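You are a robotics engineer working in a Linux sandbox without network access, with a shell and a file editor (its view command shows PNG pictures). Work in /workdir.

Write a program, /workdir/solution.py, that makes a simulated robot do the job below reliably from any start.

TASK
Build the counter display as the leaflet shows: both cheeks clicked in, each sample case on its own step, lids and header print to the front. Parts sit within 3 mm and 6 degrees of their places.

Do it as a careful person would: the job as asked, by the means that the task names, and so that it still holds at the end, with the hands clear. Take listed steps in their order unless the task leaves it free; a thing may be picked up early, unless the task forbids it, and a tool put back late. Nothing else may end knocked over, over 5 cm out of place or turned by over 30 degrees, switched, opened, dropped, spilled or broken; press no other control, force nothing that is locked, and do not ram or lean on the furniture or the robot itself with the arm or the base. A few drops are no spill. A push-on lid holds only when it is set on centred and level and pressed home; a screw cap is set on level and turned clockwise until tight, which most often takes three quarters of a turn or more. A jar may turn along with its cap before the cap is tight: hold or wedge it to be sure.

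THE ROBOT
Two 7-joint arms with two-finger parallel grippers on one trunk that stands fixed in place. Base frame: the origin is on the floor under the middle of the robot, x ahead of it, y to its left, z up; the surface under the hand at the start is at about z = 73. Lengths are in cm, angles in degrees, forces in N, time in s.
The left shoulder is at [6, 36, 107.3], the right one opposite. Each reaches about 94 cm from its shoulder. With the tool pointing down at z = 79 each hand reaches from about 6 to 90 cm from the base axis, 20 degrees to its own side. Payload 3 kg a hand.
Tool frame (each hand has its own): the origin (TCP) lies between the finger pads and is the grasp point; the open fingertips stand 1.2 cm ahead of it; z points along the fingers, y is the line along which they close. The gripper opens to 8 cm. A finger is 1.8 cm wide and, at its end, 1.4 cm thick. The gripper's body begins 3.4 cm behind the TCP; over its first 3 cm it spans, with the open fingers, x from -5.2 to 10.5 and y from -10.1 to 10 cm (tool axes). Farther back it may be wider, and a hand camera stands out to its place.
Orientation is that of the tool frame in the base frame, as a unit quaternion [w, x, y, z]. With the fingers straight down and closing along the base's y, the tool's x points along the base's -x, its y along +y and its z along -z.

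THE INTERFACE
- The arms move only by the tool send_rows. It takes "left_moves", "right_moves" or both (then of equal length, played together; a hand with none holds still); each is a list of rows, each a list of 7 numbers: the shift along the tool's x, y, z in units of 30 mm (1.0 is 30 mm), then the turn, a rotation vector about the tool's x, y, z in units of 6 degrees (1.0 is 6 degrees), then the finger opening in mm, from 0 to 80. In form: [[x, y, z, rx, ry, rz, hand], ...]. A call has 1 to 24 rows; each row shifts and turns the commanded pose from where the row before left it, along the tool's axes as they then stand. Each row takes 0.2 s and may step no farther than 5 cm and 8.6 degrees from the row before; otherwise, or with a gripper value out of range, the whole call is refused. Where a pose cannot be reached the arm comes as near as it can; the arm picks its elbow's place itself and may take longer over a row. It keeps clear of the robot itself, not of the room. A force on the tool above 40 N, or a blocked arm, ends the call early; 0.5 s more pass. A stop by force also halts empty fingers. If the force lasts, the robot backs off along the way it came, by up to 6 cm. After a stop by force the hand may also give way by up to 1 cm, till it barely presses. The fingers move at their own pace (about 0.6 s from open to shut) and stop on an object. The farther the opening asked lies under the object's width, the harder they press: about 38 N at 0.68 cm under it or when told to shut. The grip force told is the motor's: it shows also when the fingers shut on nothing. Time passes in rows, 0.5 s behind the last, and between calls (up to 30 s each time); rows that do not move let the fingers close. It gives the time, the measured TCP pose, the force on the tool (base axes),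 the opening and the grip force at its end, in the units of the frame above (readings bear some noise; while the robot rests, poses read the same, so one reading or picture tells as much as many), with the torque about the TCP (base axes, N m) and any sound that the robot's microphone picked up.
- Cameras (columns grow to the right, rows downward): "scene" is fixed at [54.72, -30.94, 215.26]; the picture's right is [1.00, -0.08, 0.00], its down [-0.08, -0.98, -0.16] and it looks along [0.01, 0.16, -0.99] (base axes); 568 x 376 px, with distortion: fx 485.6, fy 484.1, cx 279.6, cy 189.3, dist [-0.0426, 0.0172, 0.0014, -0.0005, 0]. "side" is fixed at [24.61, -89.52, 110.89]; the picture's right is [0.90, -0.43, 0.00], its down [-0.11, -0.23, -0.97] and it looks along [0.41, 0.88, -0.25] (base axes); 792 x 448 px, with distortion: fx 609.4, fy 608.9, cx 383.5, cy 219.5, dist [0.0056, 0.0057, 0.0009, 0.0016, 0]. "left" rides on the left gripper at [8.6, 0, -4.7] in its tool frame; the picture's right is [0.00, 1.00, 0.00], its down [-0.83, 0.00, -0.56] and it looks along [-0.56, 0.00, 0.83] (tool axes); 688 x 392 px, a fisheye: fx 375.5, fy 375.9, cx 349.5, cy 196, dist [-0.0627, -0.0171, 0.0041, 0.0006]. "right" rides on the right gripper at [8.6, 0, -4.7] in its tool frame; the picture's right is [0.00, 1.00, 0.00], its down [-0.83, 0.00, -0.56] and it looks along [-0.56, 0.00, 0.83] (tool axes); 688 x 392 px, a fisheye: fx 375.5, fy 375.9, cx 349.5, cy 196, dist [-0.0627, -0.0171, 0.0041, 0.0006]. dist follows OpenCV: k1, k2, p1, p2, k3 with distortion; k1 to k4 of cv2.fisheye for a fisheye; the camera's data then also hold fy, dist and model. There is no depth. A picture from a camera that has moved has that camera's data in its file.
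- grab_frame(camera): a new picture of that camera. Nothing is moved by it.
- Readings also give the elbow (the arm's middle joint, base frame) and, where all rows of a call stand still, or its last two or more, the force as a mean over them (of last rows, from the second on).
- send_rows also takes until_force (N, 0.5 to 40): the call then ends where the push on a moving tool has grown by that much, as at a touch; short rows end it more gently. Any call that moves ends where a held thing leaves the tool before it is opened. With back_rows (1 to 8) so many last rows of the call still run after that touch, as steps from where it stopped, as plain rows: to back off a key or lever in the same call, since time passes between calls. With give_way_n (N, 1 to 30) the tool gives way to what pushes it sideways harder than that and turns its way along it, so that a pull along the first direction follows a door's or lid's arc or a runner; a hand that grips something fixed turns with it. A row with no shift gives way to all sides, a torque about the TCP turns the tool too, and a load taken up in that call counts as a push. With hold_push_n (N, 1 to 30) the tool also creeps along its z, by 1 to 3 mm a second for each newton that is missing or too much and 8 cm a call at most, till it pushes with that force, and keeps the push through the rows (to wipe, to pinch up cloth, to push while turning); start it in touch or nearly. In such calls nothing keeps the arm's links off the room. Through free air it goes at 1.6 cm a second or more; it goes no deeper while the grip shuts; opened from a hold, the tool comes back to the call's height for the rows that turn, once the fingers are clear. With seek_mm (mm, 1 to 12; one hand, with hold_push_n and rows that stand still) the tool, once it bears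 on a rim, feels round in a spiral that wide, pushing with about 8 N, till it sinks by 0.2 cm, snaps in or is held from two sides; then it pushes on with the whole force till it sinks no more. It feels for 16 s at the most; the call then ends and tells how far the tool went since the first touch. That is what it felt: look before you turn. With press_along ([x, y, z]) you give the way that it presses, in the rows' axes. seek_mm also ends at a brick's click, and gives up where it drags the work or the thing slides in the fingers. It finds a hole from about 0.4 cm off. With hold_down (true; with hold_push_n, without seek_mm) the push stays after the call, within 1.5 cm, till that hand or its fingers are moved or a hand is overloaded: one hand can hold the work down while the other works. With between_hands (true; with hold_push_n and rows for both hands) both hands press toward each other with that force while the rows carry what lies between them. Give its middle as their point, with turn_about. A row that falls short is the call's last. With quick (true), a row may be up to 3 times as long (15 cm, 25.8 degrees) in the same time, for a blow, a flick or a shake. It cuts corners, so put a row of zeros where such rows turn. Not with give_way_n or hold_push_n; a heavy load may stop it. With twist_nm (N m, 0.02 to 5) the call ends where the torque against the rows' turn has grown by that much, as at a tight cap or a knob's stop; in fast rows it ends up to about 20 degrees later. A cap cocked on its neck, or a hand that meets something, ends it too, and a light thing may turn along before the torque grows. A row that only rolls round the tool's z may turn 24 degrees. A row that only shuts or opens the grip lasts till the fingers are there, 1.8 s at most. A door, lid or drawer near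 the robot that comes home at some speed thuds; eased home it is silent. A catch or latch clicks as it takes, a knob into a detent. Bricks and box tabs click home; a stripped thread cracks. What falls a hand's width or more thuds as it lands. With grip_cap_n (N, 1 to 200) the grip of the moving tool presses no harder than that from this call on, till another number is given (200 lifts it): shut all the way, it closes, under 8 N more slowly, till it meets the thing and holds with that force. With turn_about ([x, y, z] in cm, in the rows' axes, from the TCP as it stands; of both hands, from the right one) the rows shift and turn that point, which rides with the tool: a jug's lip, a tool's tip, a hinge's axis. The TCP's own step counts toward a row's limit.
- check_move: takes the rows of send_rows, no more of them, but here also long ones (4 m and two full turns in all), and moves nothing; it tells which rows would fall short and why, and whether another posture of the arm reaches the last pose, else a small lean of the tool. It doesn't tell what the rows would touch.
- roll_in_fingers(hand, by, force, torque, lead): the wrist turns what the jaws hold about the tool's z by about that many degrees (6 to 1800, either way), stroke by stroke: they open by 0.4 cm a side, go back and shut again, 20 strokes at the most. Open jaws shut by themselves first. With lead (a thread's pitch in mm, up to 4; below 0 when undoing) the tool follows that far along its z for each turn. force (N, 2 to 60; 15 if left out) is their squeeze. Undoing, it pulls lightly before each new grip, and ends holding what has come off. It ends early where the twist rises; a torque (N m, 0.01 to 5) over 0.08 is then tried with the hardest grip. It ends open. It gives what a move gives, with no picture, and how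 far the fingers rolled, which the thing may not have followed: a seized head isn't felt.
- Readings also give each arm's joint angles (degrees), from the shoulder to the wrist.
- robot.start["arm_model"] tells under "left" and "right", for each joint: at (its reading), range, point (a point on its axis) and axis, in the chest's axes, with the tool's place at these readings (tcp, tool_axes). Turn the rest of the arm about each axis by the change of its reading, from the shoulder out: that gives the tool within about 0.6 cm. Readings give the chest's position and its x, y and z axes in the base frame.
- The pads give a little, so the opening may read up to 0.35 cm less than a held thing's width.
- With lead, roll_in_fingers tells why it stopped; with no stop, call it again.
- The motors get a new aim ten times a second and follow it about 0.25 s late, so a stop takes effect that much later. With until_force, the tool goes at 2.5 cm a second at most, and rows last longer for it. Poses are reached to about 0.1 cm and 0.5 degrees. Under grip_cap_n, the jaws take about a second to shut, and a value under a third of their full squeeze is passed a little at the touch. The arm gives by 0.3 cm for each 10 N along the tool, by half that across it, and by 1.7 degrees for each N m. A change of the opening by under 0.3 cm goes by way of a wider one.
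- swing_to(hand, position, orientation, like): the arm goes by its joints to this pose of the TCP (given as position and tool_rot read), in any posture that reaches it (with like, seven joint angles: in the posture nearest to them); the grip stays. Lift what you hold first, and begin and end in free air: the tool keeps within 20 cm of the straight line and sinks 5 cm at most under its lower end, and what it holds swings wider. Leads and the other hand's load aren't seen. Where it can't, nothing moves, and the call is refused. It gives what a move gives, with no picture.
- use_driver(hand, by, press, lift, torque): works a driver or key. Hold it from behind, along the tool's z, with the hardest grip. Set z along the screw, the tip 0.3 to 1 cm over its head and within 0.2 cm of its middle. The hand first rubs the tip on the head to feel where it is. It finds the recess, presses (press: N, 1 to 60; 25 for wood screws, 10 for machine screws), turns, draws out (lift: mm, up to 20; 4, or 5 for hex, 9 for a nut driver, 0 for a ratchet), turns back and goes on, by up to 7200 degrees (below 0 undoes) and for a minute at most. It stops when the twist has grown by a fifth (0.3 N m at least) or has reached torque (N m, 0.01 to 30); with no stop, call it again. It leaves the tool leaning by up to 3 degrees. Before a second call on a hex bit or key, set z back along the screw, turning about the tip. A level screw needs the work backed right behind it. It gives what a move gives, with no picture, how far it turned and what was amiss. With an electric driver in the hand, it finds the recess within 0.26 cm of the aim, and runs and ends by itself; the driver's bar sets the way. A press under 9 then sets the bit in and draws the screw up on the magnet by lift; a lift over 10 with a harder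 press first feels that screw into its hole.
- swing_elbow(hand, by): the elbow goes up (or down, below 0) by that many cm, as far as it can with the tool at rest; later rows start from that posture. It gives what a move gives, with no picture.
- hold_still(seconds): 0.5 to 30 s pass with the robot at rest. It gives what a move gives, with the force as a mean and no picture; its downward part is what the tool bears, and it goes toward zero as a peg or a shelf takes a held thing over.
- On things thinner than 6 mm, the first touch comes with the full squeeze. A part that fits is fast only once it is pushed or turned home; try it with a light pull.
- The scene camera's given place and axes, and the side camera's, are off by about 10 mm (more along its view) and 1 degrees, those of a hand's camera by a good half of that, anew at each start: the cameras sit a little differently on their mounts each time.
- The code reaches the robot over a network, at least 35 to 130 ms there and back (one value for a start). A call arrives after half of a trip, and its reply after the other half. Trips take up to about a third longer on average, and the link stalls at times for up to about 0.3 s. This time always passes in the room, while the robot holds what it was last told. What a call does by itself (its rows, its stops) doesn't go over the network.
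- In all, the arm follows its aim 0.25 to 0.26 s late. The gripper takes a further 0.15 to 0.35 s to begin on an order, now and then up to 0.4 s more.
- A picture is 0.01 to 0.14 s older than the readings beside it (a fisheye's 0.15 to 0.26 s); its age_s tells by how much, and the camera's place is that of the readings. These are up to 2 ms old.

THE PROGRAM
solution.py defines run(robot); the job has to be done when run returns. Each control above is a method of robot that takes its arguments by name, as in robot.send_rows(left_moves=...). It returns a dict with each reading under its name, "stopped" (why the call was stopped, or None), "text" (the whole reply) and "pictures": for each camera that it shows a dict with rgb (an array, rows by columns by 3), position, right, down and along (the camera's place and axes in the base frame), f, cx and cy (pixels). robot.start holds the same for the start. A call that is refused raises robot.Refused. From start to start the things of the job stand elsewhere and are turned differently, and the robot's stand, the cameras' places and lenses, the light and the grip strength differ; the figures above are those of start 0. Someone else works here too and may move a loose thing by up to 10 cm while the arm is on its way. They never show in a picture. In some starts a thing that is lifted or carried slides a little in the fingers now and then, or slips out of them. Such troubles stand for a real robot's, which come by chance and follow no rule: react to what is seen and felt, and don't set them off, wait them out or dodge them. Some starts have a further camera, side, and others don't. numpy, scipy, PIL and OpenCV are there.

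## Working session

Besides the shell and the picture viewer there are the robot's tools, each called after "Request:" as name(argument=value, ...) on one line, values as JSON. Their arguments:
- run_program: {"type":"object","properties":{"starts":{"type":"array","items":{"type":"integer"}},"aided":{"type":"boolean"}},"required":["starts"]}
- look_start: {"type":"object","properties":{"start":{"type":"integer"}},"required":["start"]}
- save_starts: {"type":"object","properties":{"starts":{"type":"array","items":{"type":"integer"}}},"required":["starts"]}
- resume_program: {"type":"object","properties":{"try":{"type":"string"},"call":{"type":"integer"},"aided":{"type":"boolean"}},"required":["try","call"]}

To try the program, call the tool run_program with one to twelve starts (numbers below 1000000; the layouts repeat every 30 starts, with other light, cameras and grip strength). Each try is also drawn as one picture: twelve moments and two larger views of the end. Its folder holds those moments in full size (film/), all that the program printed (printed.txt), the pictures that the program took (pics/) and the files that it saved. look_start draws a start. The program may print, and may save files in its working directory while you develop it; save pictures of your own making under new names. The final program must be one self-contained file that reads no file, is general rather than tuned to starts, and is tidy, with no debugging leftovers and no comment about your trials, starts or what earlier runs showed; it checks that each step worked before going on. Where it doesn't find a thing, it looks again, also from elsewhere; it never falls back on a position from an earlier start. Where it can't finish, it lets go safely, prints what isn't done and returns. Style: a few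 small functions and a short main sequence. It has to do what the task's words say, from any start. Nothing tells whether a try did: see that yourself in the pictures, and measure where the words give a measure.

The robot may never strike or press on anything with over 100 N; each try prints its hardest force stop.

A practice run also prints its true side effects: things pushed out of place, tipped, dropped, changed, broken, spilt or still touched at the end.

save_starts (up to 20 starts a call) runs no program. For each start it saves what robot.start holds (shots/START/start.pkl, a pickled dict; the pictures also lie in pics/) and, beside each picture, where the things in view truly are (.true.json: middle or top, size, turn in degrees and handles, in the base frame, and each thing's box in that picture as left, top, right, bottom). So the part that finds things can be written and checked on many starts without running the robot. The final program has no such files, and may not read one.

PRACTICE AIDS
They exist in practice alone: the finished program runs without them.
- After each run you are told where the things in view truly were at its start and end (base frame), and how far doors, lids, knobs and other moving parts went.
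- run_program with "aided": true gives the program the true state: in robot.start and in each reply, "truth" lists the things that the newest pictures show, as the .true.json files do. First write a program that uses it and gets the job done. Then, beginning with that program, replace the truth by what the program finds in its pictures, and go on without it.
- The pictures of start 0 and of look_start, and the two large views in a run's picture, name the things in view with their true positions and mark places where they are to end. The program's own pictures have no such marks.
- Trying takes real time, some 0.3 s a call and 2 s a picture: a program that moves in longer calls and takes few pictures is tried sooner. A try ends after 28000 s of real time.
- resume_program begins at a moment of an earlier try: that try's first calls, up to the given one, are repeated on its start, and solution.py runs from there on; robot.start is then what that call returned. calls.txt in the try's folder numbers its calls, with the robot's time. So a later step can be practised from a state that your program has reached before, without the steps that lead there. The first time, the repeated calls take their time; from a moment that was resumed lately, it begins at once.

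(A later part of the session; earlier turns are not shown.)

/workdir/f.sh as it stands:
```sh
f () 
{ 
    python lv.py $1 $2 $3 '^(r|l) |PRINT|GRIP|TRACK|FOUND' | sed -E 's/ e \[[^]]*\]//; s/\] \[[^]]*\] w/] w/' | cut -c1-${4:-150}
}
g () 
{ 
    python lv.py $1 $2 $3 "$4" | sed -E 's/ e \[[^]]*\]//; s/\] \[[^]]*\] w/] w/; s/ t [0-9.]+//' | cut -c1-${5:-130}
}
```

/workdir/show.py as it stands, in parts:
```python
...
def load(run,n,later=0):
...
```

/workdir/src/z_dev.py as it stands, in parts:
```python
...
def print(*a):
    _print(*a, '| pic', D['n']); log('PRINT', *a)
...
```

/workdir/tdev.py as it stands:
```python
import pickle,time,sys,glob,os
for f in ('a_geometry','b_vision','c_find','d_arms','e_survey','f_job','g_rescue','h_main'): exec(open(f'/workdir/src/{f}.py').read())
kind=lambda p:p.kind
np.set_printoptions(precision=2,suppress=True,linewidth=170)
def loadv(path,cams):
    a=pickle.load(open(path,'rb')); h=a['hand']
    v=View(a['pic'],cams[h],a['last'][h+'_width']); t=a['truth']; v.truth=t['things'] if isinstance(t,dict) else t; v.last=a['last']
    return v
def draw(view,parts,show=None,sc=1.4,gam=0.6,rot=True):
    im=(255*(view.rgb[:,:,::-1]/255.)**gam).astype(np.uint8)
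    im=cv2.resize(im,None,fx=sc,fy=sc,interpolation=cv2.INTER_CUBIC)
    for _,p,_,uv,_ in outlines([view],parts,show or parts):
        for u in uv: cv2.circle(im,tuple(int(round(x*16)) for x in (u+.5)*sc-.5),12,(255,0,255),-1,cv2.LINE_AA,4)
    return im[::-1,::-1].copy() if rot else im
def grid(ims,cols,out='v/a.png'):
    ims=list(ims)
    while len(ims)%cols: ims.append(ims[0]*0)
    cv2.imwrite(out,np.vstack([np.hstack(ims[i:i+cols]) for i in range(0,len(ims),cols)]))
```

View /workdir/v/a.png

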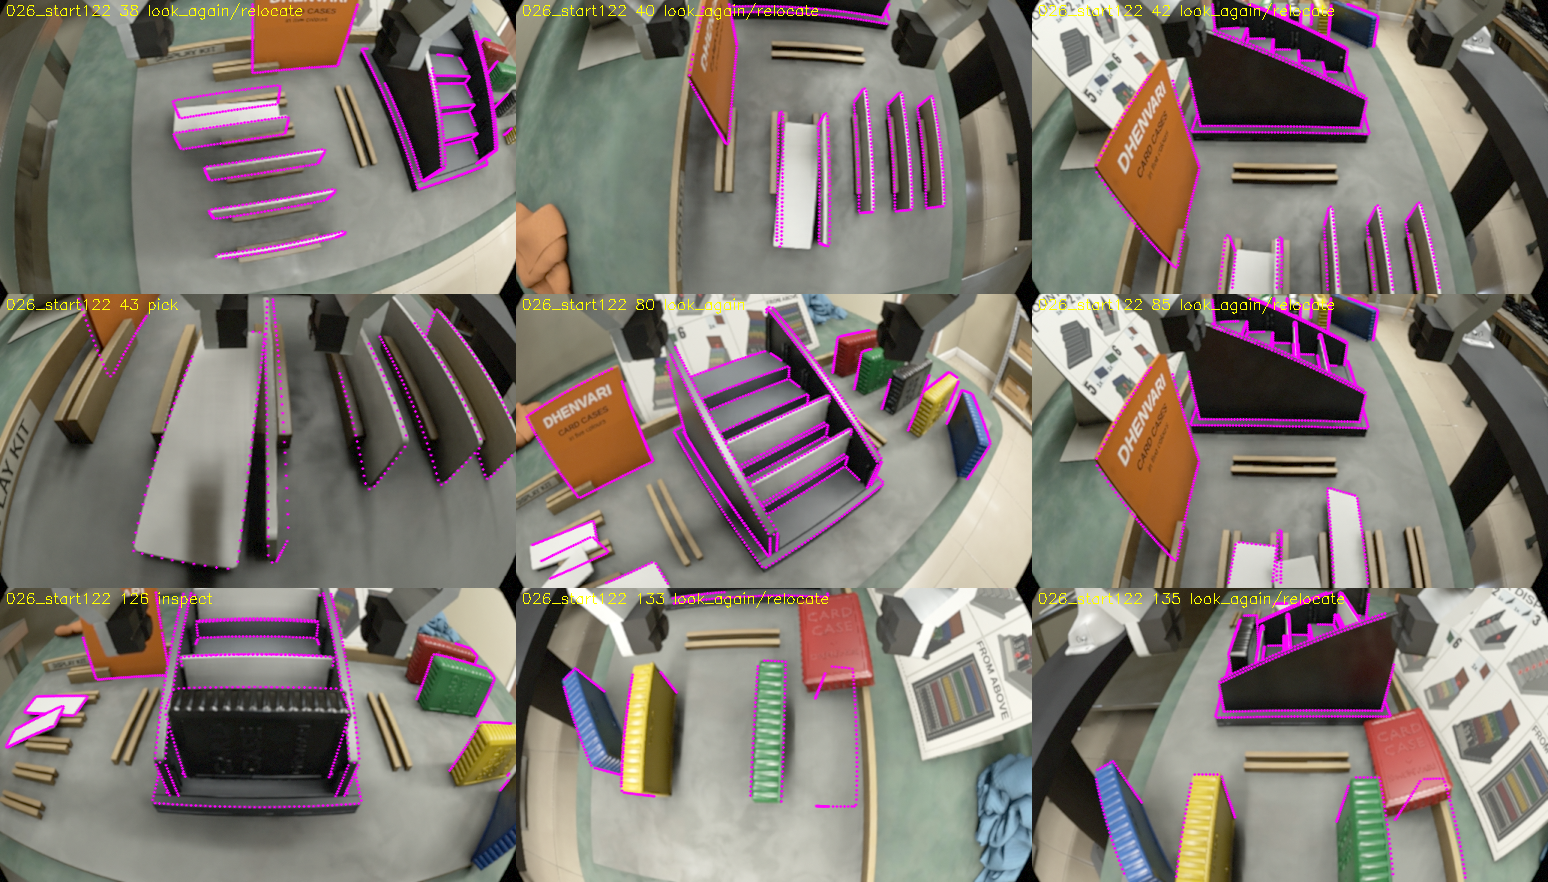

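```bash
cd /workdir && . ./f.sh; cat lv.py; python - <<'EOF'
import pickle
a=pickle.load(open('runs/026_start122/p133.pkl','rb'))
print([t for t in a['truth'] if 'red' in t['name']])
EOF
for r in 120 121 122 123 125; do echo == $r; grep -E "^(STAGED|WANT white|FOUND|PRINT)|hand_over.*TRACK|TRACK.*(hand_over|fetch)" runs/026_start$r/log.txt | awk '/STAGED/{p=1} p' | cut -c1-120 | uniq | head -24; done
```

```text
import sys,re
# lv.py run from to [filter-regex]
run=sys.argv[1]; a=int(sys.argv[2]); b=int(sys.argv[3]); f=sys.argv[4] if len(sys.argv)>4 else '.'
n=0
for l in open(f'runs/{run}/log.txt'):
    if l.startswith('pic '): n=int(l.split()[1]); continue
    if not a<=n<=b or re.match(r'  File|Traceback|    [a-z_]{2}|\s*[~^]',l): continue
    l=re.sub(r' +',' ',l.strip()).replace('[ ','[').replace(' ]',']').replace('. ',' ').replace('.]',']').replace('-0 ','0 ').replace('-0]','0]').replace(', ',' ').replace("{'until_force': ",'{').replace('insert/gauge','gauge')
    l=re.sub(r"'stopped in row \d+ \(\w+ hand\): ","'",l)
    l=re.sub(r'(?<![0-9])0\.','.',l)
    if re.search(f,l): print(n,l[:230])
[{'name': 'red sample case', 'centre': [74.2, -10.0, 76.8], 'size': [12.5, 2.5, 8.0], 'yaw': -90.0, 'tilt': 68, 'foot_top_z': [74.2, 79.5]}]
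== 120
STAGED white lip [-2.17 23.05 14.16 -0.    0.16  0.12]
PRINT the white lip slipped out of the left hand
FOUND [('white lip', 0.84)]
WANT white lip [-5.27 27.51  0.    0.   -0.   -0.04]
WANT white lip [-9.88 27.5   0.   -0.    0.   -0.04]
WANT white lip [-14.46  27.47   0.    -0.    -0.     0.1 ]
STAGED white lip [-14.46  27.51  11.9    0.08   0.08  -0.21]
PRINT the white lip slipped out of the left hand
FOUND [('white lip', 0.96)]
TRACK fetch white lip moved [-0.   -0.01 -0.05 -0.15 -0.02 -0.  ] err [ -0.06   0.01   0.05   0.08 109.  ] sup 0.88
WANT white lip [ -15.42   27.43    3.64    0.46 -113.26   -0.62]
TRACK hand_over white lip moved [ 0.21  0.29 -0.06  0.47 -1.41 -0.26] err [ 0.44  0.23  0.72  0.02 59.  ] sup 0.73
WANT white lip [-10.25   9.18  28.59  -2.04 -83.    -1.15]
TRACK hand_over white lip moved [ 0.   -0.09  0.18 -2.14  0.57  0.61] err [ 0.26  0.22  0.76 -2.03 59.  ] sup 0.77
WANT white lip [-10.44   9.09  28.62  -4.22 -82.39  -2.21]
PRINT the right hand was stopped: out of reach
TRACK fetch white lip moved [ 0.    0.09  0.21  2.68  0.03 -0.01] err [-0.12  0.03 -0.43  0.14 66.  ] sup 0.76
STAGED black case [ -2.25 -15.62  10.3   -0.     0.16   1.9 ]
PRINT the black case slipped out of the right hand
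FOUND [('black case', 0.32)]
PRINT the black case was not found
FOUND [('black case', 0.26)]
PRINT the black case was not found
FOUND [('black case', 0.27)]
== 121
STAGED white lip [ 1.02 24.36 13.96  0.08 -0.16  0.3 ]
PRINT the white lip slipped out of the left hand
FOUND [('white lip', 0.93)]
WANT white lip [-0.65 30.58 -0.01  0.    0.   -0.02]
WANT white lip [-5.29 27.5   0.01  0.   -0.   -0.01]
STAGED white lip [-5.5  23.92 13.99 -0.   -0.    0.62]
PRINT the white lip slipped out of the left hand
FOUND [('white lip', 0.96)]
WANT white lip [-9.89 27.5   0.01 -0.   -0.    0.08]
WANT white lip [-14.5   27.47   0.    -0.     0.     0.  ]
STAGED white lip [-14.47  27.4   14.84  -0.08  -0.24  -0.11]
PRINT the white lip slipped out of the left hand
FOUND [('white lip', 0.89)]
TRACK fetch white lip moved [-0.   -0.05  0.02  0.01 -0.   -0.03] err [ -0.    -0.09   0.09   0.07 114.  ] sup 0.88
PRINT the white lip does not go in
FOUND [('white lip', 0.84)]
WANT white lip [-12.38  27.22   0.14  -0.    -0.    -0.27]
WANT white lip [-0.99 25.46  0.17 -0.   -0.   -1.1 ]
PRINT the fingers missed the white lip
FOUND [('white lip', 0.9)]
TRACK fetch white lip moved [-0.   -0.06 -0.01 -0.44  0.01 -0.02] err [ -0.06  -0.11   0.15  -0.16 114.  ] sup 0.88
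TRACK fetch white lip moved [ 0.    0.    0.09  0.05 -0.   -0.  ] err [-0.15 -0.1  -0.21 -0.12 90.  ] sup 0.46
PRINT the white lip is no longer where it was
FOUND [('white lip', 0.97)]
== 122
STAGED white lip [ 3.8  30.6  13.29  0.17 -0.    0.36]
PRINT the white lip slipped out of the left hand
FOUND [('white lip', 0.92)]
WANT white lip [-0.69 30.65  0.03  0.16 -0.07  0.2 ]
PRINT the white lip is no longer where it was
FOUND [('white lip', 0.76)]
WANT white lip [-0.74 30.57  0.03 -0.    0.   -0.21]
PRINT the white lip is no longer where it was
FOUND [('white lip', 0.74)]
WANT white lip [-0.76 30.6   0.03 -0.    0.   -0.25]
PRINT the white lip is no longer where it was
PRINT GAVE UP the white lip could not be put in
WANT white lip [-5.24 27.49  0.    0.   -0.    0.03]
WANT white lip [-9.85 27.51  0.   -0.   -0.    0.05]
STAGED white lip [-9.11 24.95 15.52  0.16 -0.16 -0.37]
PRINT the white lip slipped out of the left hand
FOUND [('white lip', 0.86)]
WANT white lip [-14.48  27.45   0.    -0.     0.     0.06]
WANT white lip [-0.55 30.6   0.03 -0.    0.04  1.25]
STAGED white lip [-0.69 30.5   6.04 -0.    0.    0.28]
PRINT the white lip slipped out of the left hand
FOUND [('white lip', 0.95)]
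TRACK fetch white lip moved [-0.   -0.01  0.01  0.11 -0.01 -0.01] err [-0.05 -0.    0.07  0.61 88.  ] sup 0.89
WANT white lip [ -1.21  32.99   3.15   1.18 -86.31  16.15]
== 123
STAGED white lip [ 3.89 30.31 13.94  0.08 -0.16  0.43]
PRINT the white lip slipped out of the left hand
FOUND [('white lip', 0.85)]
WANT white lip [-0.61 30.79 -0.01 -0.    0.    0.02]
PRINT no hand can take the white lip to its place
FOUND [('white lip', 0.73)]
WANT white lip [-0.71 30.78 -0.01  0.    0.   -0.67]
PRINT no hand can take the white lip to its place
FOUND [('white lip', 0.76)]
WANT white lip [-0.69 30.79 -0.02 -0.    0.   -0.37]
PRINT no hand can take the white lip to its place
PRINT GAVE UP the white lip could not be put in
WANT white lip [-5.27 27.46 -0.    0.    0.    0.01]
STAGED white lip [-5.28 27.3  12.63 -0.    0.    0.1 ]
PRINT the white lip slipped out of the left hand
FOUND [('white lip', 0.94)]
WANT white lip [-9.87 27.44 -0.   -0.   -0.    0.01]
WANT white lip [-14.47  27.44  -0.01  -0.    -0.     0.05]
STAGED white lip [-14.83  27.53   6.     0.16   0.08   0.02]
PRINT the white lip slipped out of the left hand
FOUND [('white lip', 0.92)]
WANT white lip [-0.69 30.79 -0.02 -0.    0.   -0.37]
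PRINT no hand can take the white lip to its place
FOUND [('white lip', 0.78)]
== 125
STAGED white lip [-1.15 28.24 14.06  0.08 -0.   -0.02]
PRINT the white lip slipped out of the left hand
FOUND [('white lip', 0.96)]
WANT white lip [-5.22 27.49  0.    0.   -0.   -0.06]
WANT white lip [-9.81 27.49  0.   -0.   -0.   -0.04]
WANT white lip [-14.42  27.51   0.    -0.     0.     0.11]
STAGED white lip [-14.31  27.54   8.59   0.    -0.08  -0.18]
PRINT the white lip slipped out of the left hand
FOUND [('white lip', 0.93)]
TRACK fetch white lip moved [-0.   -0.03 -0.02  0.04 -0.02 -0.03] err [-0.03 -0.06  0.04 -0.01 90.  ] sup 0.89
WANT white lip [-15.42  27.48   2.13  -0.37 -90.44   0.08]
TRACK hand_over white lip moved [ 0.06 -0.02 -0.04  0.51  1.08 -0.02] err [ 0.02 -0.02  0.04  0.67 70.  ] sup 0.89
WANT white lip [-10.18   3.91  27.18   0.47 -69.73   0.31]
TRACK hand_over white lip moved [ 0.   -0.    0.01 -0.19 -0.18 -0.05] err [ 0.01 -0.02  0.04  0.47 70.  ] sup 0.92
WANT white lip [-10.19   3.91  27.18   0.33 -69.91   0.15]
TRACK fetch white lip moved [-0.   -0.06  0.   -0.05  0.01 -0.06] err [ -0.03  -0.05   0.06   0.24 114.  ] sup 0.88
WANT white lip [  3.18  27.83   2.24   0.14 -64.84   0.07]
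TRACK hand_over white lip moved [ 1.67  1.4  -0.02 -0.41 -6.33 -7.66] err [  1.04   1.6    2.35  -4.15 174.  ] sup 0.32
PRINT the white lip cannot be made out in the fingers
PRINT the left hand does not reach far enough
FOUND [('white lip', 0.9)]
TRACK fetch white lip moved [-0.   -0.06 -0.01 -0.07 -0.06 -0.03] err [-0.07 -0.04  0.1  -0.39 66.  ] sup 0.88
PRINT the left hand was stopped: stopped in row 3 (left hand): the held thing left the tool; the commanded pose is now t
PRINT the right hand finds no place to look from
```

```bash
cd /workdir && . ./f.sh; g 026_start120 64 72 '^(r|l) (hand_over|fetch)|PRINT|GRIP' 150; echo; g 026_start121 66 69 '^(r|l) |PRINT|GRIP|TRACK' 150 | head -24
```

```text
64 l fetch 3 [50.65 23.51 79.68] F [-.6 .1 -.1] w 5.27
64 l fetch 1 [50.67 23.48 79.62] F [-.3 .2 -1.0] w 5.27
64 l fetch 1 [50.67 23.5 79.29] F [.4 .6 .5] w 5.27
64 l fetch 1 [50.55 23.49 78.98] F [-.3 .7 1.1] w 5.27
64 l fetch 30 {3} [50.69 23.51 75.45] F [.9 1.2 1.1] w 5.27 ['touch']
64 l fetch 4 [50.66 23.5 75.45] F [.2 .8 -.1] w 3.74
64 l hand_over 3 [50.59 23.5 77.49] F [-.9 .0 -.1] w 3.74
64 GRIP white lip right [0 0 2.87] tips 1.60 lean 5 cpu .1
64 r hand_over 1 [45.02 -41.97 109.96] F [-.9 -.8 -.8] w 7.97
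64 l hand_over 1 [50.6 23.57 80.33] F [-.2 1.0 -.4] w 3.74
64 l hand_over 8 [55.92 5.02 103.06] F [-.5 .1 -1.5] w 3.74
65 r hand_over 24 [46.32 -12.92 104.41] F [.2 .4 .4] w 3.25
66 GRIP white lip right [0 -2.5 2.8] tips 1.60 lean 0 cpu .1
66 r hand_over 6 [51.29 -2.73 103.59] F [.3 -.4 -.3] w 3.25
67 GRIP white lip right [0 -1.25 2.87] tips 1.60 lean 5 cpu .1
67 r hand_over 2 [50.93 -1.16 103.67] F [.3 .7 .1] w 3.25
67 r hand_over 8 {4} [54.44 -1.46 103.18] F [.7 .1 .1] w 3.25
67 r hand_over 4 [54.46 -1.43 103.2] F [.5 -.9 .1] w .78
67 l hand_over 4 [56.11 5.1 103.38] F [-1.3 .4 .1] w 4.76
67 l hand_over 7 [58.26 4.97 106.84] F [.5 .8 -.3] w 4.76
67 l hand_over 4 [61.08 17.08 110.55] F [-.6 -1.0 .9] w 4.76
67 l hand_over 17 [45.09 41.95 110.05] F [.2 -.5 -.4] w 4.76
69 PRINT the right hand was stopped: out of reach

66 l fetch 5 [50.27 26.36 88.15] F [.0 -.2 -.4] w 8.0
67 TRACK fetch white lip moved [0 -.05 .02 .01 0 -.03] err [0 -.09 .09 .07 114] sup .88
67 l fetch 3 [50.14 33.4 79.7] F [.7 -.2 .4] w 5.19
67 l fetch 1 [50.23 33.35 79.53] F [-1.0 .5 -1.0] w 5.19
67 l fetch 1 [50.15 33.49 79.33] F [.1 -.3 -.2] w 5.19
67 l fetch 1 [50.18 33.43 78.97] F [-.2 .0 .1] w 5.19
67 l fetch 30 {3} [50.26 33.36 76.64] F [-.4 .0 -.1] w 5.19 ['touch']
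67 l fetch 4 [50.48 33.33 77.49] F [.1 .9 20.9] w .9
67 l insert 3 [50.2 33.39 78.61] F [.5 .7 -1.0] w .24
67 l insert 4 [50.29 33.36 92.13] F [-.6 .5 -.2] w .24
67 l insert 8 [60.8 6.03 92.27] F [-1.0 -.2 -.5] w .24
67 l insert 1 [60.69 5.94 91.04] F [-1.0 .1 -.6] w .24
67 r gauge 10 [49.33 -9.13 103.69] F [.9 -.7 .1] w 7.99
69 TRACK gauge foot moved [.17 -.04 0 0 0 -.28] err [-.09 -.04 0 -.07 0] sup .91
69 TRACK gauge white lip moved [0 0 -.57 -.82 .01 -.02] err [.02 .14 .03 .37 179] sup .87
69 l insert/enter 1 [60.92 5.8 89.73] F [-.3 1.1 1.3] w .24
69 l insert/enter 1 [60.91 5.84 89.4] F [-.4 -.7 -.4] w .24
69 l insert/enter 1 [60.95 5.85 89] F [.3 -.2 -.7] w .24
69 l insert/enter 5 {3} [60.87 5.81 87.8] F [.1 1.1 .4] w .24
69 l insert/enter 8 {3} [60.84 6.43 87.68] F [.2 -.4 -.7] w .24
69 l insert/enter 6 {5} [60.91 6.13 87.7] F [.3 -1.5 -.4] w .24
69 l insert 16 {10} [60.93 6.14 85.1] F [-.6 -.3 1.4] w .24 ['touch']
69 l insert 3 [60.92 6.14 87.08] F [.6 -.7 -.4] w .24
69 l insert 2 [60.98 6.12 93.11] F [.6 -.5 -1.5] w .21
```

```bash
cd /workdir && python show.py 026_start120 3 0.75 64 66 68 026_start121:67 026_start121:68 026_start121:69 026_start125:74 026_start125:75 026_start125:76
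```

```text
(no output)
```

View /workdir/v/a.png

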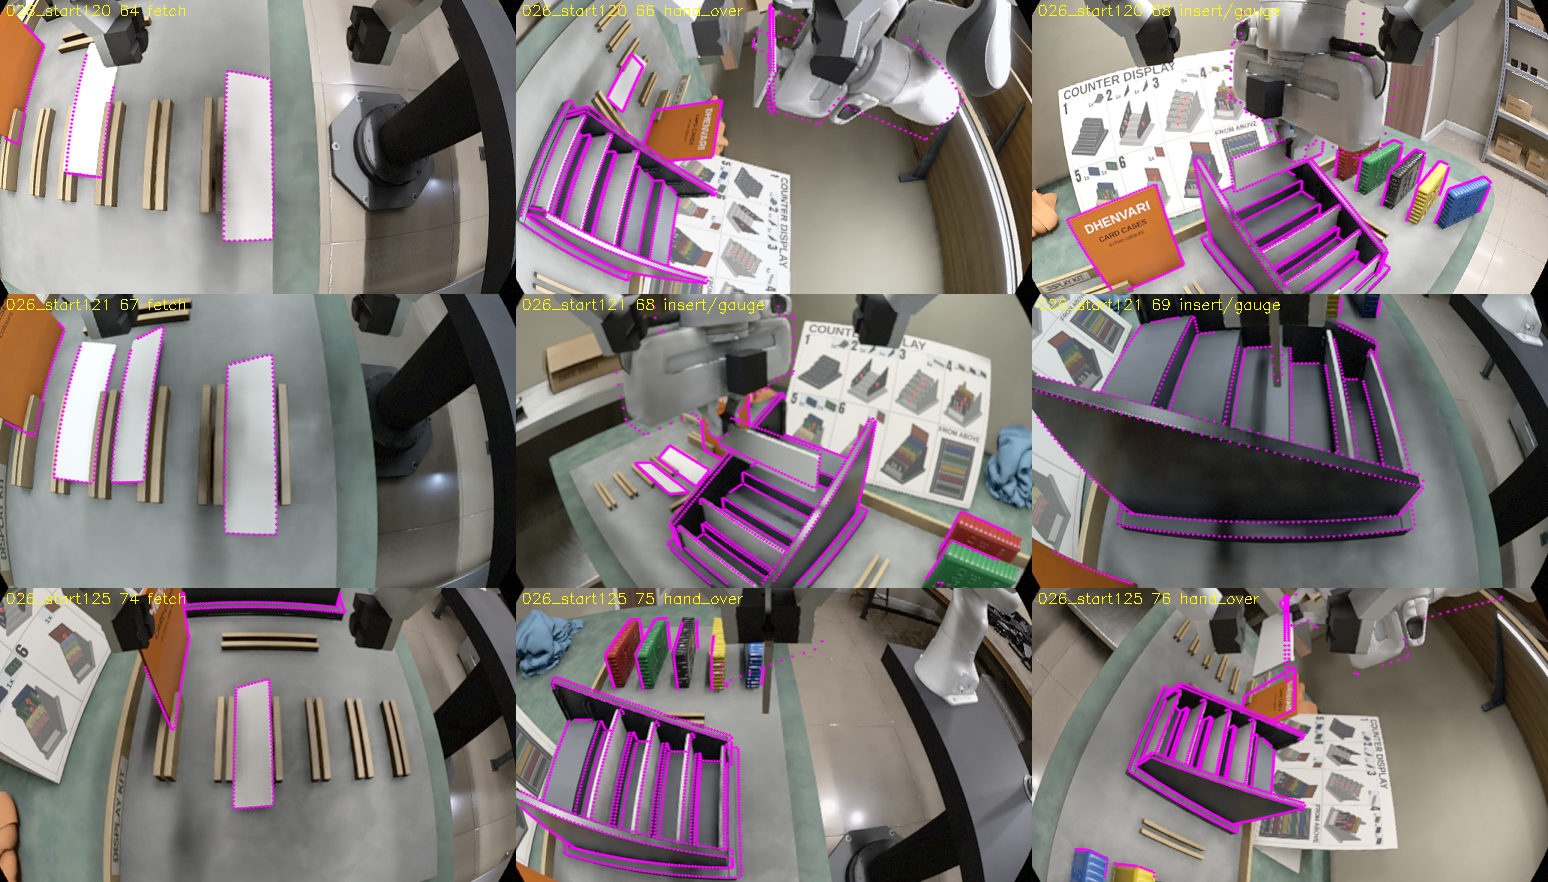

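```bash
cd /workdir && . ./f.sh; g 026_start123 159 190 '^(r|l) (hand_over|fetch|insert|gauge)|PRINT|GRIP|TRACK|FOUND' 140 | grep -v ' foot ' | cut -c1-130 | awk 'NR>2' | head -60; echo; g 026_start121 281 300 'PRINT|GRIP|TRACK|FOUND|WANT' 150 | grep -v ' foot '| head -24
```

```text
159 r insert 3 [71.38 -28.51 83.14] F [.6 -.5 .6] w 2.48
159 r insert 2 [71.39 -28.39 83.84] F [.5 .4 -.2] w 2.48
159 r insert 4 [71.39 -28.39 83.83] F [-.4 .0 .0] w 3.96
159 r insert 1 [71.46 -28.57 87.74] F [.2 1.0 .6] w 3.96
159 r insert 4 [71.47 -28.52 87.75] F [-1.4 .6 -.1] w .01
159 PRINT the green case slipped out of the right hand
166 FOUND [('green case' .9)]
167 TRACK read_face green case moved [-.01 .04 0 0 -.08 -.43] err [-.06 .05 -.05 -.25 6] sup .83
167 GRIP green case right [0 0 5.7] tips 4.50 lean 0 cpu .2
168 TRACK pick green case moved [-.01 0 0 0 .01 .37] err [-.07 .05 -.05 .13 6] sup .71
168 r insert 3 [71.82 -29.25 82.27] F [.3 -1.3 -.4] w 2.44
168 r insert 2 [72.14 -25.11 83.41] F [-.5 .0 -.5] w 2.44
168 r insert 4 [72.02 -25.19 98.26] F [.1 .1 -.6] w 2.44
168 r insert 5 [71.44 -8.85 98.15] F [.5 -.7 -1.2] w 2.44
168 r insert 1 [71.73 -8.52 96.89] F [.7 .2 -1.1] w 2.44
169 r insert/set_down 2 [71.54 -8.4 94.53] F [.0 .7 .1] w 2.44
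169 r insert/set_down 1 [71.54 -8.64 94.46] F [.7 .5 .5] w 2.44
169 r insert/set_down 17 {4} [71.42 -8.64 90.49] F [.6 .6 .0] w 2.44 ['touch']
169 r insert 3 [71.33 -8.6 92.53] F [.3 .4 .0] w 2.44
169 r insert 2 [71.29 -8.46 98.45] F [.1 .2 -.8] w 2.44
169 r insert 1 [71.71 -8.76 98.54] F [-.4 -.1 .2] w 2.44
169 r insert 1 [71.67 -8.62 96.98] F [-.1 -.3 -.3] w 2.44
169 l gauge 10 [55.36 7.16 109.92] F [-.6 .0 -.5] w 8.01 ['left hand out of reach approached as far as the arm can: row 10 (row 10
169 l gauge 1 [55.37 7.18 109.92] F [.5 .5 -.1] w 8.01 ['left hand out of reach approached as far as the arm can: row 1 (row 1: th
169 l gauge 3 [54.6 5.33 106.58] F [.3 -.6 .3] w 8.01
171 TRACK gauge green case moved [0 -.08 .09 -.07 0 -.01] err [-.05 0 -.02 .52 0] sup .80
171 r insert/set_down 2 [71.54 -8.76 94.35] F [.1 1.1 -.1] w 2.44
171 r insert/set_down 1 [71.44 -8.71 94.19] F [.2 .0 -.1] w 2.44
171 r insert/set_down 1 [71.46 -8.7 94.28] F [-.6 -.5 -.2] w 2.44
171 r insert/set_down 1 [71.45 -8.61 94.28] F [-.1 .7 -.7] w 2.44
171 r insert/set_down 16 {4} [71.65 -8.57 89.59] F [-.3 .0 .0] w 2.44
171 r insert/set_down 4 [71.66 -8.54 89.58] F [.5 -.1 .2] w 3.25
171 r insert/set_down 4 [71.66 -8.54 89.57] F [1.6 .3 .3] w 2.44
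171 r insert/set_down 1 [71.66 -8.56 89.87] F [.5 .7 -.3] w 2.44
171 r insert/set_down 1 [71.68 -8.56 89.61] F [.1 -1.0 -.4] w 2.44
173 TRACK inspect green case moved [-.01 .02 0 0 0 -.09] err [-.06 -.07 0 .43 0] sup .81
174 TRACK read_face blue case moved [0 0 -.01 0 -.3 .13] err [-.02 .04 0 -.28 0] sup .88
174 GRIP blue case right [0 0 5.7] tips 4.50 lean 0 cpu .2
175 TRACK pick blue case moved [.02 0 0 0 .09 -.16] err [0 .03 0 -.44 0] sup .78
175 r insert 3 [53.27 -37.81 81.96] F [-.2 .5 -1.0] w 2.48
175 r insert 5 [64.17 -24.78 83.19] F [-.7 .2 .1] w 2.48
175 r insert 5 [63.97 -24.67 99.93] F [.2 -.4 -1.1] w 2.48
175 r insert 5 [75.75 -9.23 99.5] F [.1 -.3 -.8] w 2.48
175 r insert 1 [75.56 -9.19 98.81] F [-.2 .2 -.5] w 2.48
176 r insert/set_down 2 [75.23 -9.17 96.53] F [.6 -.1 -.3] w 2.48
176 r insert/set_down 1 [75.29 -9.2 96.5] F [.4 -.7 -.3] w 2.48
176 r insert/set_down 1 [75.41 -9.32 96.66] F [.7 .2 -.9] w 2.48
176 r insert/set_down 1 [75.42 -9.22 96.52] F [.1 .3 -1.1] w 2.48
176 r insert/set_down 17 {4} [75.37 -9.25 92.7] F [.5 -1.0 -.2] w 2.48 ['touch']
176 r insert 3 [75.47 -9.34 94.64] F [-.6 -.3 -.4] w 2.48
176 r insert 2 [75.5 -9.22 100.69] F [.2 -.1 -.4] w 2.48
176 r insert 1 [75.69 -9.2 100.59] F [.2 -.2 -.4] w 2.48
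176 r insert 1 [75.55 -9.3 99.08] F [-.3 -.5 -1.1] w 2.48
176 l gauge 3 [60.35 2.78 109.84] F [.7 .5 -.4] w 8.01 ['left hand out of reach approached as far as the arm can: row 3 (row 3: th
176 l gauge 1 [60.35 2.79 109.84] F [-.2 -.2 .3] w 8.01 ['left hand out of reach approached as far as the arm can: row 1 (row 1: t
178 TRACK gauge blue case moved [0 -.01 -.04 -.27 0 0] err [-.04 -.01 -.06 -.48 0] sup .81
178 r insert/set_down 2 [75.47 -9.15 96.59] F [.0 .8 -1.0] w 2.48
178 r insert/set_down 17 {4} [75.39 -9.14 95.83] F [-.5 -.9 -.7] w 2.48 ['right hand out of reach approached as far as the arm can
178 PRINT the right hand was stopped: out of reach
179 r insert 3 [45.27 -42.11 112.11] F [-.1 .5 -.5] w 2.48

281 FOUND [('blue case' .33)]
281 PRINT the blue case was not found
286 FOUND [('blue case' .82)]
287 TRACK read_face blue case moved [.04 -.01 0 0 .04 -.03] err [46.25 8.65 76.73 -6.4 90] sup .66
287 WANT blue case [-8.37 -27.85 -.27 0 .04 1.58]
287 GRIP blue case right [0 0 5.7] tips 4.50 lean 0 cpu .2
288 TRACK pick blue case moved [-.04 -.01 0 0 .02 -.27] err [46.21 8.64 76.73 -6.66 90] sup .77
291 TRACK gauge blue case moved [0 -.03 .29 -.44 -.01 0] err [62.86 36.64 96.41 -8.81 90] sup .80
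293 TRACK gauge blue case moved [0 .05 .01 .21 0 -.01] err [62.89 36.71 96.24 -8.34 90] sup .80
295 TRACK gauge blue case moved [0 -.03 -.03 .21 0 0] err [63 36.58 96.15 -8.34 90] sup .73
295 PRINT the blue case does not go in
299 TRACK gauge blue case moved [0 -.02 .07 -.1 0 -.01] err [62.88 36.55 96.15 -8.44 90] sup .80
```

```bash
cd /workdir && python show.py 026_start123 3 0.75 167 169 170 026_start121:278 026_start121:279 026_start121:71 026_start122:86 026_start124:62 026_start124:64
```

```text
(no output)
```

View /workdir/v/a.png

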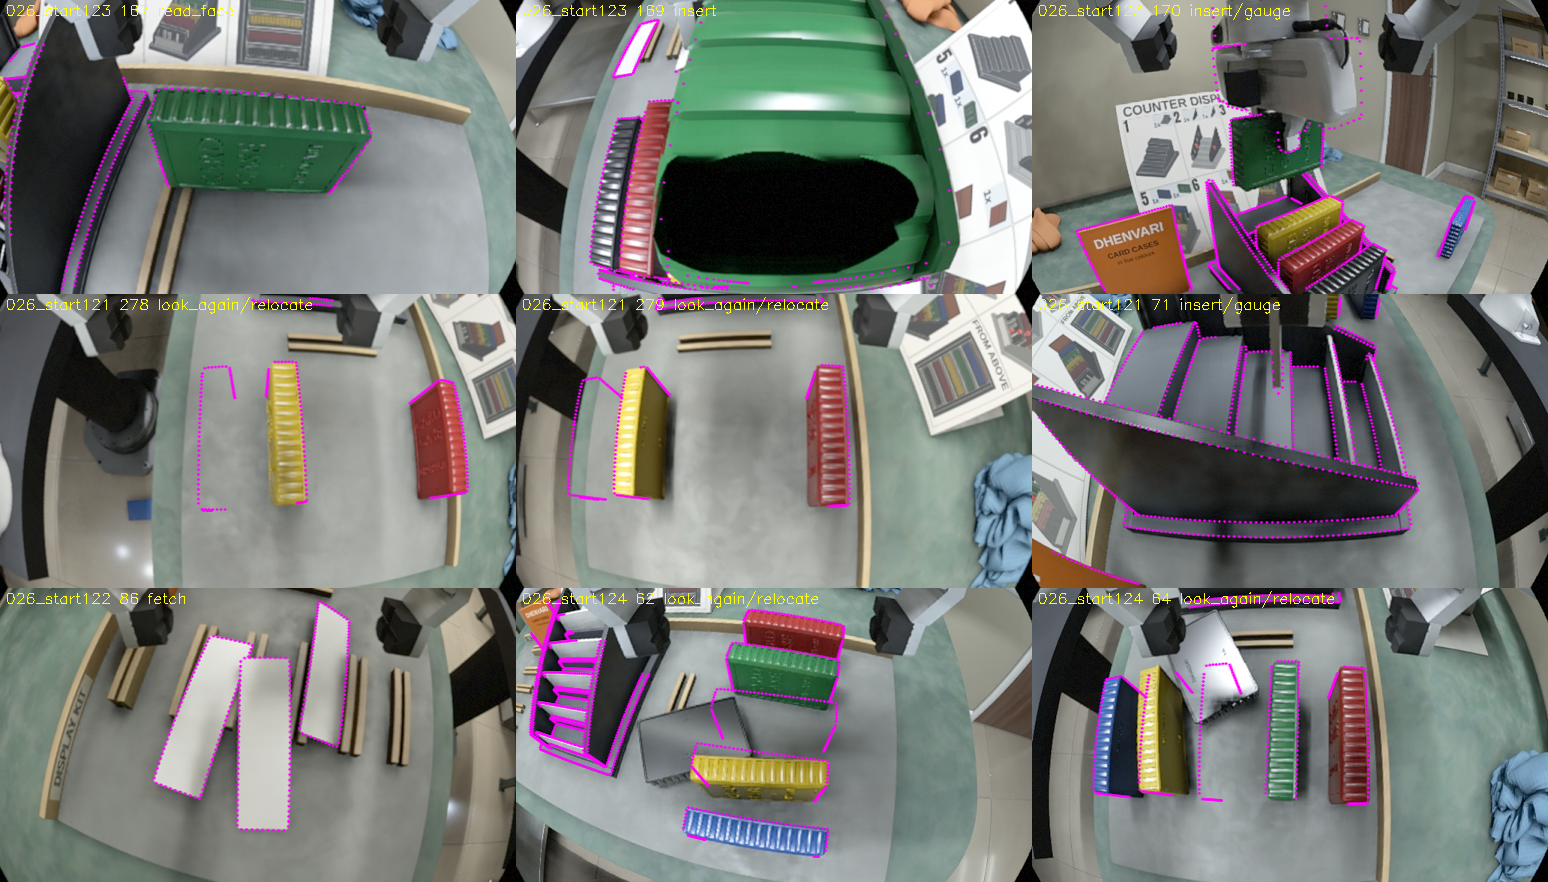

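```bash
cd /workdir && grep -h "out of reach" runs/026_start12[03]/log.txt | grep -E "set_down|enter|insert " | cut -c1-60,130-420 | head; python - <<'EOF'
import pickle,glob
for run,ns in (('026_start123',(139,149,158,168,169,175,176,178)),('026_start120',(66,67,69)),('025_start117',range(60,100))):
    for n in ns:
        try: a=pickle.load(open(f'runs/{run}/p{n:03d}.pkl','rb'))
        except: continue
        if run.startswith('025') and a['tag']!='insert': continue
        print(run,n,a['tag'],a['last']['right_position'],a['last']['right_joint angles'])
s=pickle.load(open('shots/0/start.pkl','rb'))
print([j['range'] for j in s['arm_model']['right']['joints']] if 'joints' in s['arm_model']['right'] else s['arm_model']['right'])
EOF
```

```text
    r insert 16 {'until_force': 10} [ 69.73 -10.5   86.7 ] e6, 0.02] w 0.24 t 633.1 ['right hand out of reach, approached as far as the arm can: row 11 (row 11: the arm would meet the other arm; short by 0.3 cm and 0.0 degrees)']
    r insert/set_down 17 {'until_force': 4} [75.39 -9.14 95., -0.02, -0.01] w 2.48 t 1569.5 ['right hand out of reach, approached as far as the arm can: row 5 (row 5: the arm would meet the other arm; short by 0.4 cm and 0.0 degrees)']
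    l insert 5  [ 77.59   2.09 108.32] e [-0.15  6.08 -0.21 664.5 ['left hand out of reach, approached as far as the arm can: row 4 (row 4: joint 1 at its end (1 is at the shoulder); short by 2.4 cm and 0.0 degrees)']
    l insert 2  [ 77.6    1.97 108.34] e [-0.14  5.96 -0.19 665.3 ['left hand out of reach, approached as far as the arm can: row 1 (row 1: joint 1 at its end (1 is at the shoulder); short by 2.7 cm and 0.0 degrees)']
    l insert 3  [ 77.37   2.09 109.71] e [-0.23  0.12 -0.63 3.7 ['left hand out of reach, approached as far as the arm can: row 3 (row 3: joint 1 at its end (1 is at the shoulder); short by 0.6 cm and 0.0 degrees)']
    l insert 1  [ 77.39   2.11 109.78] e [-0.21  0.14 -0.56 4.7 ['left hand out of reach, approached as far as the arm can: row 1 (row 1: joint 1 at its end (1 is at the shoulder); short by 0.7 cm and 0.0 degrees)']
    l insert 2  [ 77.38   2.04 109.77] e [-0.36  6.07  0.19 1675.6 ['left hand out of reach, approached as far as the arm can: row 1 (row 1: joint 1 at its end (1 is at the shoulder); short by 3.0 cm and 0.0 degrees)']
    l insert 2  [ 77.36   1.92 109.76] e [-0.38  5.95  0.18 6.3 ['left hand out of reach, approached as far as the arm can: row 1 (row 1: joint 1 at its end (1 is at the shoulder); short by 2.9 cm and 0.0 degrees)']
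026_start123 139 inspect [57.94, -9.28, 94.23] [48.0, 13.1, -20.2, 125.9, -0.3, 33.0, 29.4]
026_start123 149 read_face [58.57, -34.59, 89.63] [3.1, 11.9, -1.6, 132.1, 0.8, 36.2, -0.8]
026_start123 158 read_face [68.84, -37.37, 89.37] [10.5, 27.1, -12.5, 109.3, 7.9, 44.6, -4.3]
026_start123 168 pick [71.89, -29.3, 85.73] [-136.9, -45.4, 136.6, 98.9, 38.6, 51.9, -114.7]
026_start123 169 insert [71.74, -8.51, 96.89] [-119.5, -49.3, 127.1, 79.1, 33.1, 71.5, -82.7]
026_start123 175 pick [53.41, -38.06, 85.19] [-134.3, -16.7, 134.9, 141.5, 24.7, 28.9, -111.2]
026_start123 176 insert [75.56, -9.19, 98.83] [-131.8, -49.3, 136.6, 68.5, 32.7, 74.3, -83.0]
026_start123 178 insert/gauge [75.56, -9.33, 99.06] [-130.5, -49.8, 134.1, 68.9, 34.9, 74.6, -84.1]
026_start120 66 hand_over [46.31, -12.92, 104.39] [-16.2, -32.5, 56.7, 156.9, -130.1, 33.5, 79.7]
026_start120 67 hand_over [51.29, -2.73, 103.58] [-48.0, -9.6, 95.6, 140.4, -115.4, 53.4, 60.3]
026_start120 69 insert/gauge [69.73, -10.59, 92.85] [-135.3, -35.0, 151.6, 94.9, 25.9, 54.2, -84.0]
025_start117 67 insert [59.8, -9.17, 90.98] [31.4, 21.0, -5.1, 115.6, 2.7, 43.7, -65.2]
025_start117 72 insert [63.77, -9.06, 93.09] [22.1, 24.3, 3.1, 106.6, -1.8, 49.1, -63.5]
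025_start117 77 insert [67.82, -9.27, 94.99] [23.4, 28.6, -0.1, 96.7, 0.1, 54.5, -66.4]
025_start117 82 insert [71.88, -9.44, 97.11] [18.5, 34.4, 4.5, 83.9, -2.8, 62.2, -66.3]
025_start117 87 insert [75.75, -9.33, 98.92] [24.0, 41.3, -4.6, 69.8, 3.5, 69.0, -70.5]
{'at': [4.0, -21.88, 4.71, 136.69, 1.92, 65.15, 7.55], 'range': [[-164.0, 164.0], [-99.0, 99.0], [-164.0, 164.0], [6.0, 174.0], [-164.0, 164.0], [-33.0, 179.0], [-209.0, 119.0]], 'point': [[6.0, -36.0, 0.0], [6.0, -36.0, 0.0], [-5.75, -36.82, 29.32], [1.82, -35.61, 32.39], [39.75, -30.3, 23.72], [39.75, -30.3, 23.72], [48.47, -29.14, 13.02]], 'axis': [[0.0, 0.0, 1.0], [-0.0698, 0.9976, 0.0], [-0.3718, -0.026, 0.928], [-0.1455, 0.9889, -0.0306], [0.8994, 0.1194, -0.4204], [-0.1317, 0.9913, -0.0002], [-0.0002, -0.0002, -1.0]], 'slides': [False, False, False, False, False, False, False], 'tcp': [48.47, -29.14, 3.02], 'tool_axes': [[-1.0, -0.0003, 0.0002], [-0.0003, 1.0, -0.0002], [-0.0002, -0.0002, -1.0]]}
```

```bash
cd /workdir && cat > t60.py <<'EOF'
import pickle,glob,sys,numpy as np
for run in sorted(sum((glob.glob('runs/'+g) for g in sys.argv[1:]),[])):
    out={}
    for f in sorted(glob.glob(run+'/p[0-9]*.pkl')):
        a=pickle.load(open(f,'rb'))
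        for h in ('left','right'):
            if abs(a['last'][h+'_joint angles'][0])>95: out.setdefault(h,[]).append((int(f[-7:-4]),a['tag']))
    if out: print(run,{h:(len(v),v[0],v[-1][0]) for h,v in out.items()})
EOF
python t60.py '024*' '025*' '026*'; grep -c "meet the other arm" runs/02[3456]*/log.txt | grep -v ':0'; cat t58.py | head -50; cat tdev.py | head -40
```

```text
runs/024_start104 {'right': (23, (68, 'read_face'), 97)}
runs/025_start101 {'left': (6, (56, 'insert/gauge'), 61)}
runs/025_start105 {'left': (34, (29, 'inspect'), 62), 'right': (20, (66, 'read_face'), 91)}
runs/025_start108 {'right': (2, (90, 'inspect'), 91)}
runs/026_start120 {'right': (10, (68, 'insert/gauge'), 77)}
runs/026_start121 {'right': (27, (277, 'look_again/relocate'), 303)}
runs/026_start122 {'left': (1, (44, 'look_again'), 44)}
runs/026_start123 {'right': (23, (162, 'look_again/relocate'), 184), 'left': (9, (180, 'insert'), 188)}
runs/023_start67/log.txt:4
runs/023_start72/log.txt:3
runs/023_start80/log.txt:10
runs/023_start84/log.txt:2
runs/023_start87/log.txt:2
runs/025_start101/log.txt:12
runs/025_start103/log.txt:2
runs/025_start105/log.txt:2
runs/025_start110/log.txt:4
runs/025_start113/log.txt:4
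runs/025_start115/log.txt:8
runs/025_start116/log.txt:4
runs/025_start117/log.txt:4
runs/025_start97/log.txt:8
runs/026_start120/log.txt:15
runs/026_start121/log.txt:14
runs/026_start122/log.txt:12
runs/026_start123/log.txt:7
runs/026_start124/log.txt:2
runs/026_start125/log.txt:12
# hand-over feasibility for lying parts
from show import *
class Rb: start=pickle.load(open('shots/0/start.pkl','rb'))
def test(fx,fy,idx,side,flip,yaw,slope):
    b=Bench(Rb); b.foot.local=pose((fx,fy,BOARD)); b.board=b.foot.pose
    k=kit(); order=k[0]+k[1]+k[2]; part=order[idx]
    for p in order[:idx]: p.put(b.foot.pose@p.place,b.foot); b.parts.append(p)
    T=b.board@pose((0,28*side,1.25 if side<0 else .15 if abs(slope)==90 else .9),(0,0,yaw))@pose(rot=(0,slope,0))@pose((0,0,-part.shape.size[2]/2))
    part.put(T@(part.flip(2) if flip else np.eye(4))); b.parts.append(part); g=b.arms[side]; t=b.arms[-side]
    e=edge_grip(b,g,part)
    if not e: return 'nogrip'
    op,path=e; g.local=g.aim=path[-1]; g.shape=hand_shape(3.7 if part.kind=='lip' else 8); part.put(part.pose,g); g.load=part
    if part.kind=="lip" and (inv(part.local)[1,3]*g.side<0): part.local=part.local@part.flip(2)
    way,goal=HANDLING[part.kind],b.foot.pose@part.place
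    try: grip=taking_grip(b,g,t)
    except Trouble: return "none"
    M=meeting(g,t,grip)
    return f"c{clearance(hand_shape(way.gap+1),part.pose@grip,[g]):.1f} t{tip_height(grip):.1f} o{grip[1,3]:.1f} l{math.degrees(math.acos(min(1,-grip[2,2]))):.0f}"
for idxs,side,slopes in(((2,6),1,(90,-90,70,-70)),((7,11),-1,(90,-90))):
    for slope in slopes:
      for flip in (0,1)[:1+(side<0)]:
        print(side,slope,flip,[test(fx,fy,idx,side,flip,0,slope) for idx in idxs for fx,fy in ((52.8,0),(72.8,-9.5),(67.8,5.5))])
import pickle,time,sys,glob,os
for f in ('a_geometry','b_vision','c_find','d_arms','e_survey','f_job','g_rescue','h_main'): exec(open(f'/workdir/src/{f}.py').read())
kind=lambda p:p.kind
np.set_printoptions(precision=2,suppress=True,linewidth=170)
def loadv(path,cams):
    a=pickle.load(open(path,'rb')); h=a['hand']
    v=View(a['pic'],cams[h],a['last'][h+'_width']); t=a['truth']; v.truth=t['things'] if isinstance(t,dict) else t; v.last=a['last']
    return v
def draw(view,parts,show=None,sc=1.4,gam=0.6,rot=True):
    im=(255*(view.rgb[:,:,::-1]/255.)**gam).astype(np.uint8)
    im=cv2.resize(im,None,fx=sc,fy=sc,interpolation=cv2.INTER_CUBIC)
    for _,p,_,uv,_ in outlines([view],parts,show or parts):
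        for u in uv: cv2.circle(im,tuple(int(round(x*16)) for x in (u+.5)*sc-.5),12,(255,0,255),-1,cv2.LINE_AA,4)
    return im[::-1,::-1].copy() if rot else im
def grid(ims,cols,out='v/a.png'):
    ims=list(ims)
    while len(ims)%cols: ims.append(ims[0]*0)
    cv2.imwrite(out,np.vstack([np.hstack(ims[i:i+cols]) for i in range(0,len(ims),cols)]))
```

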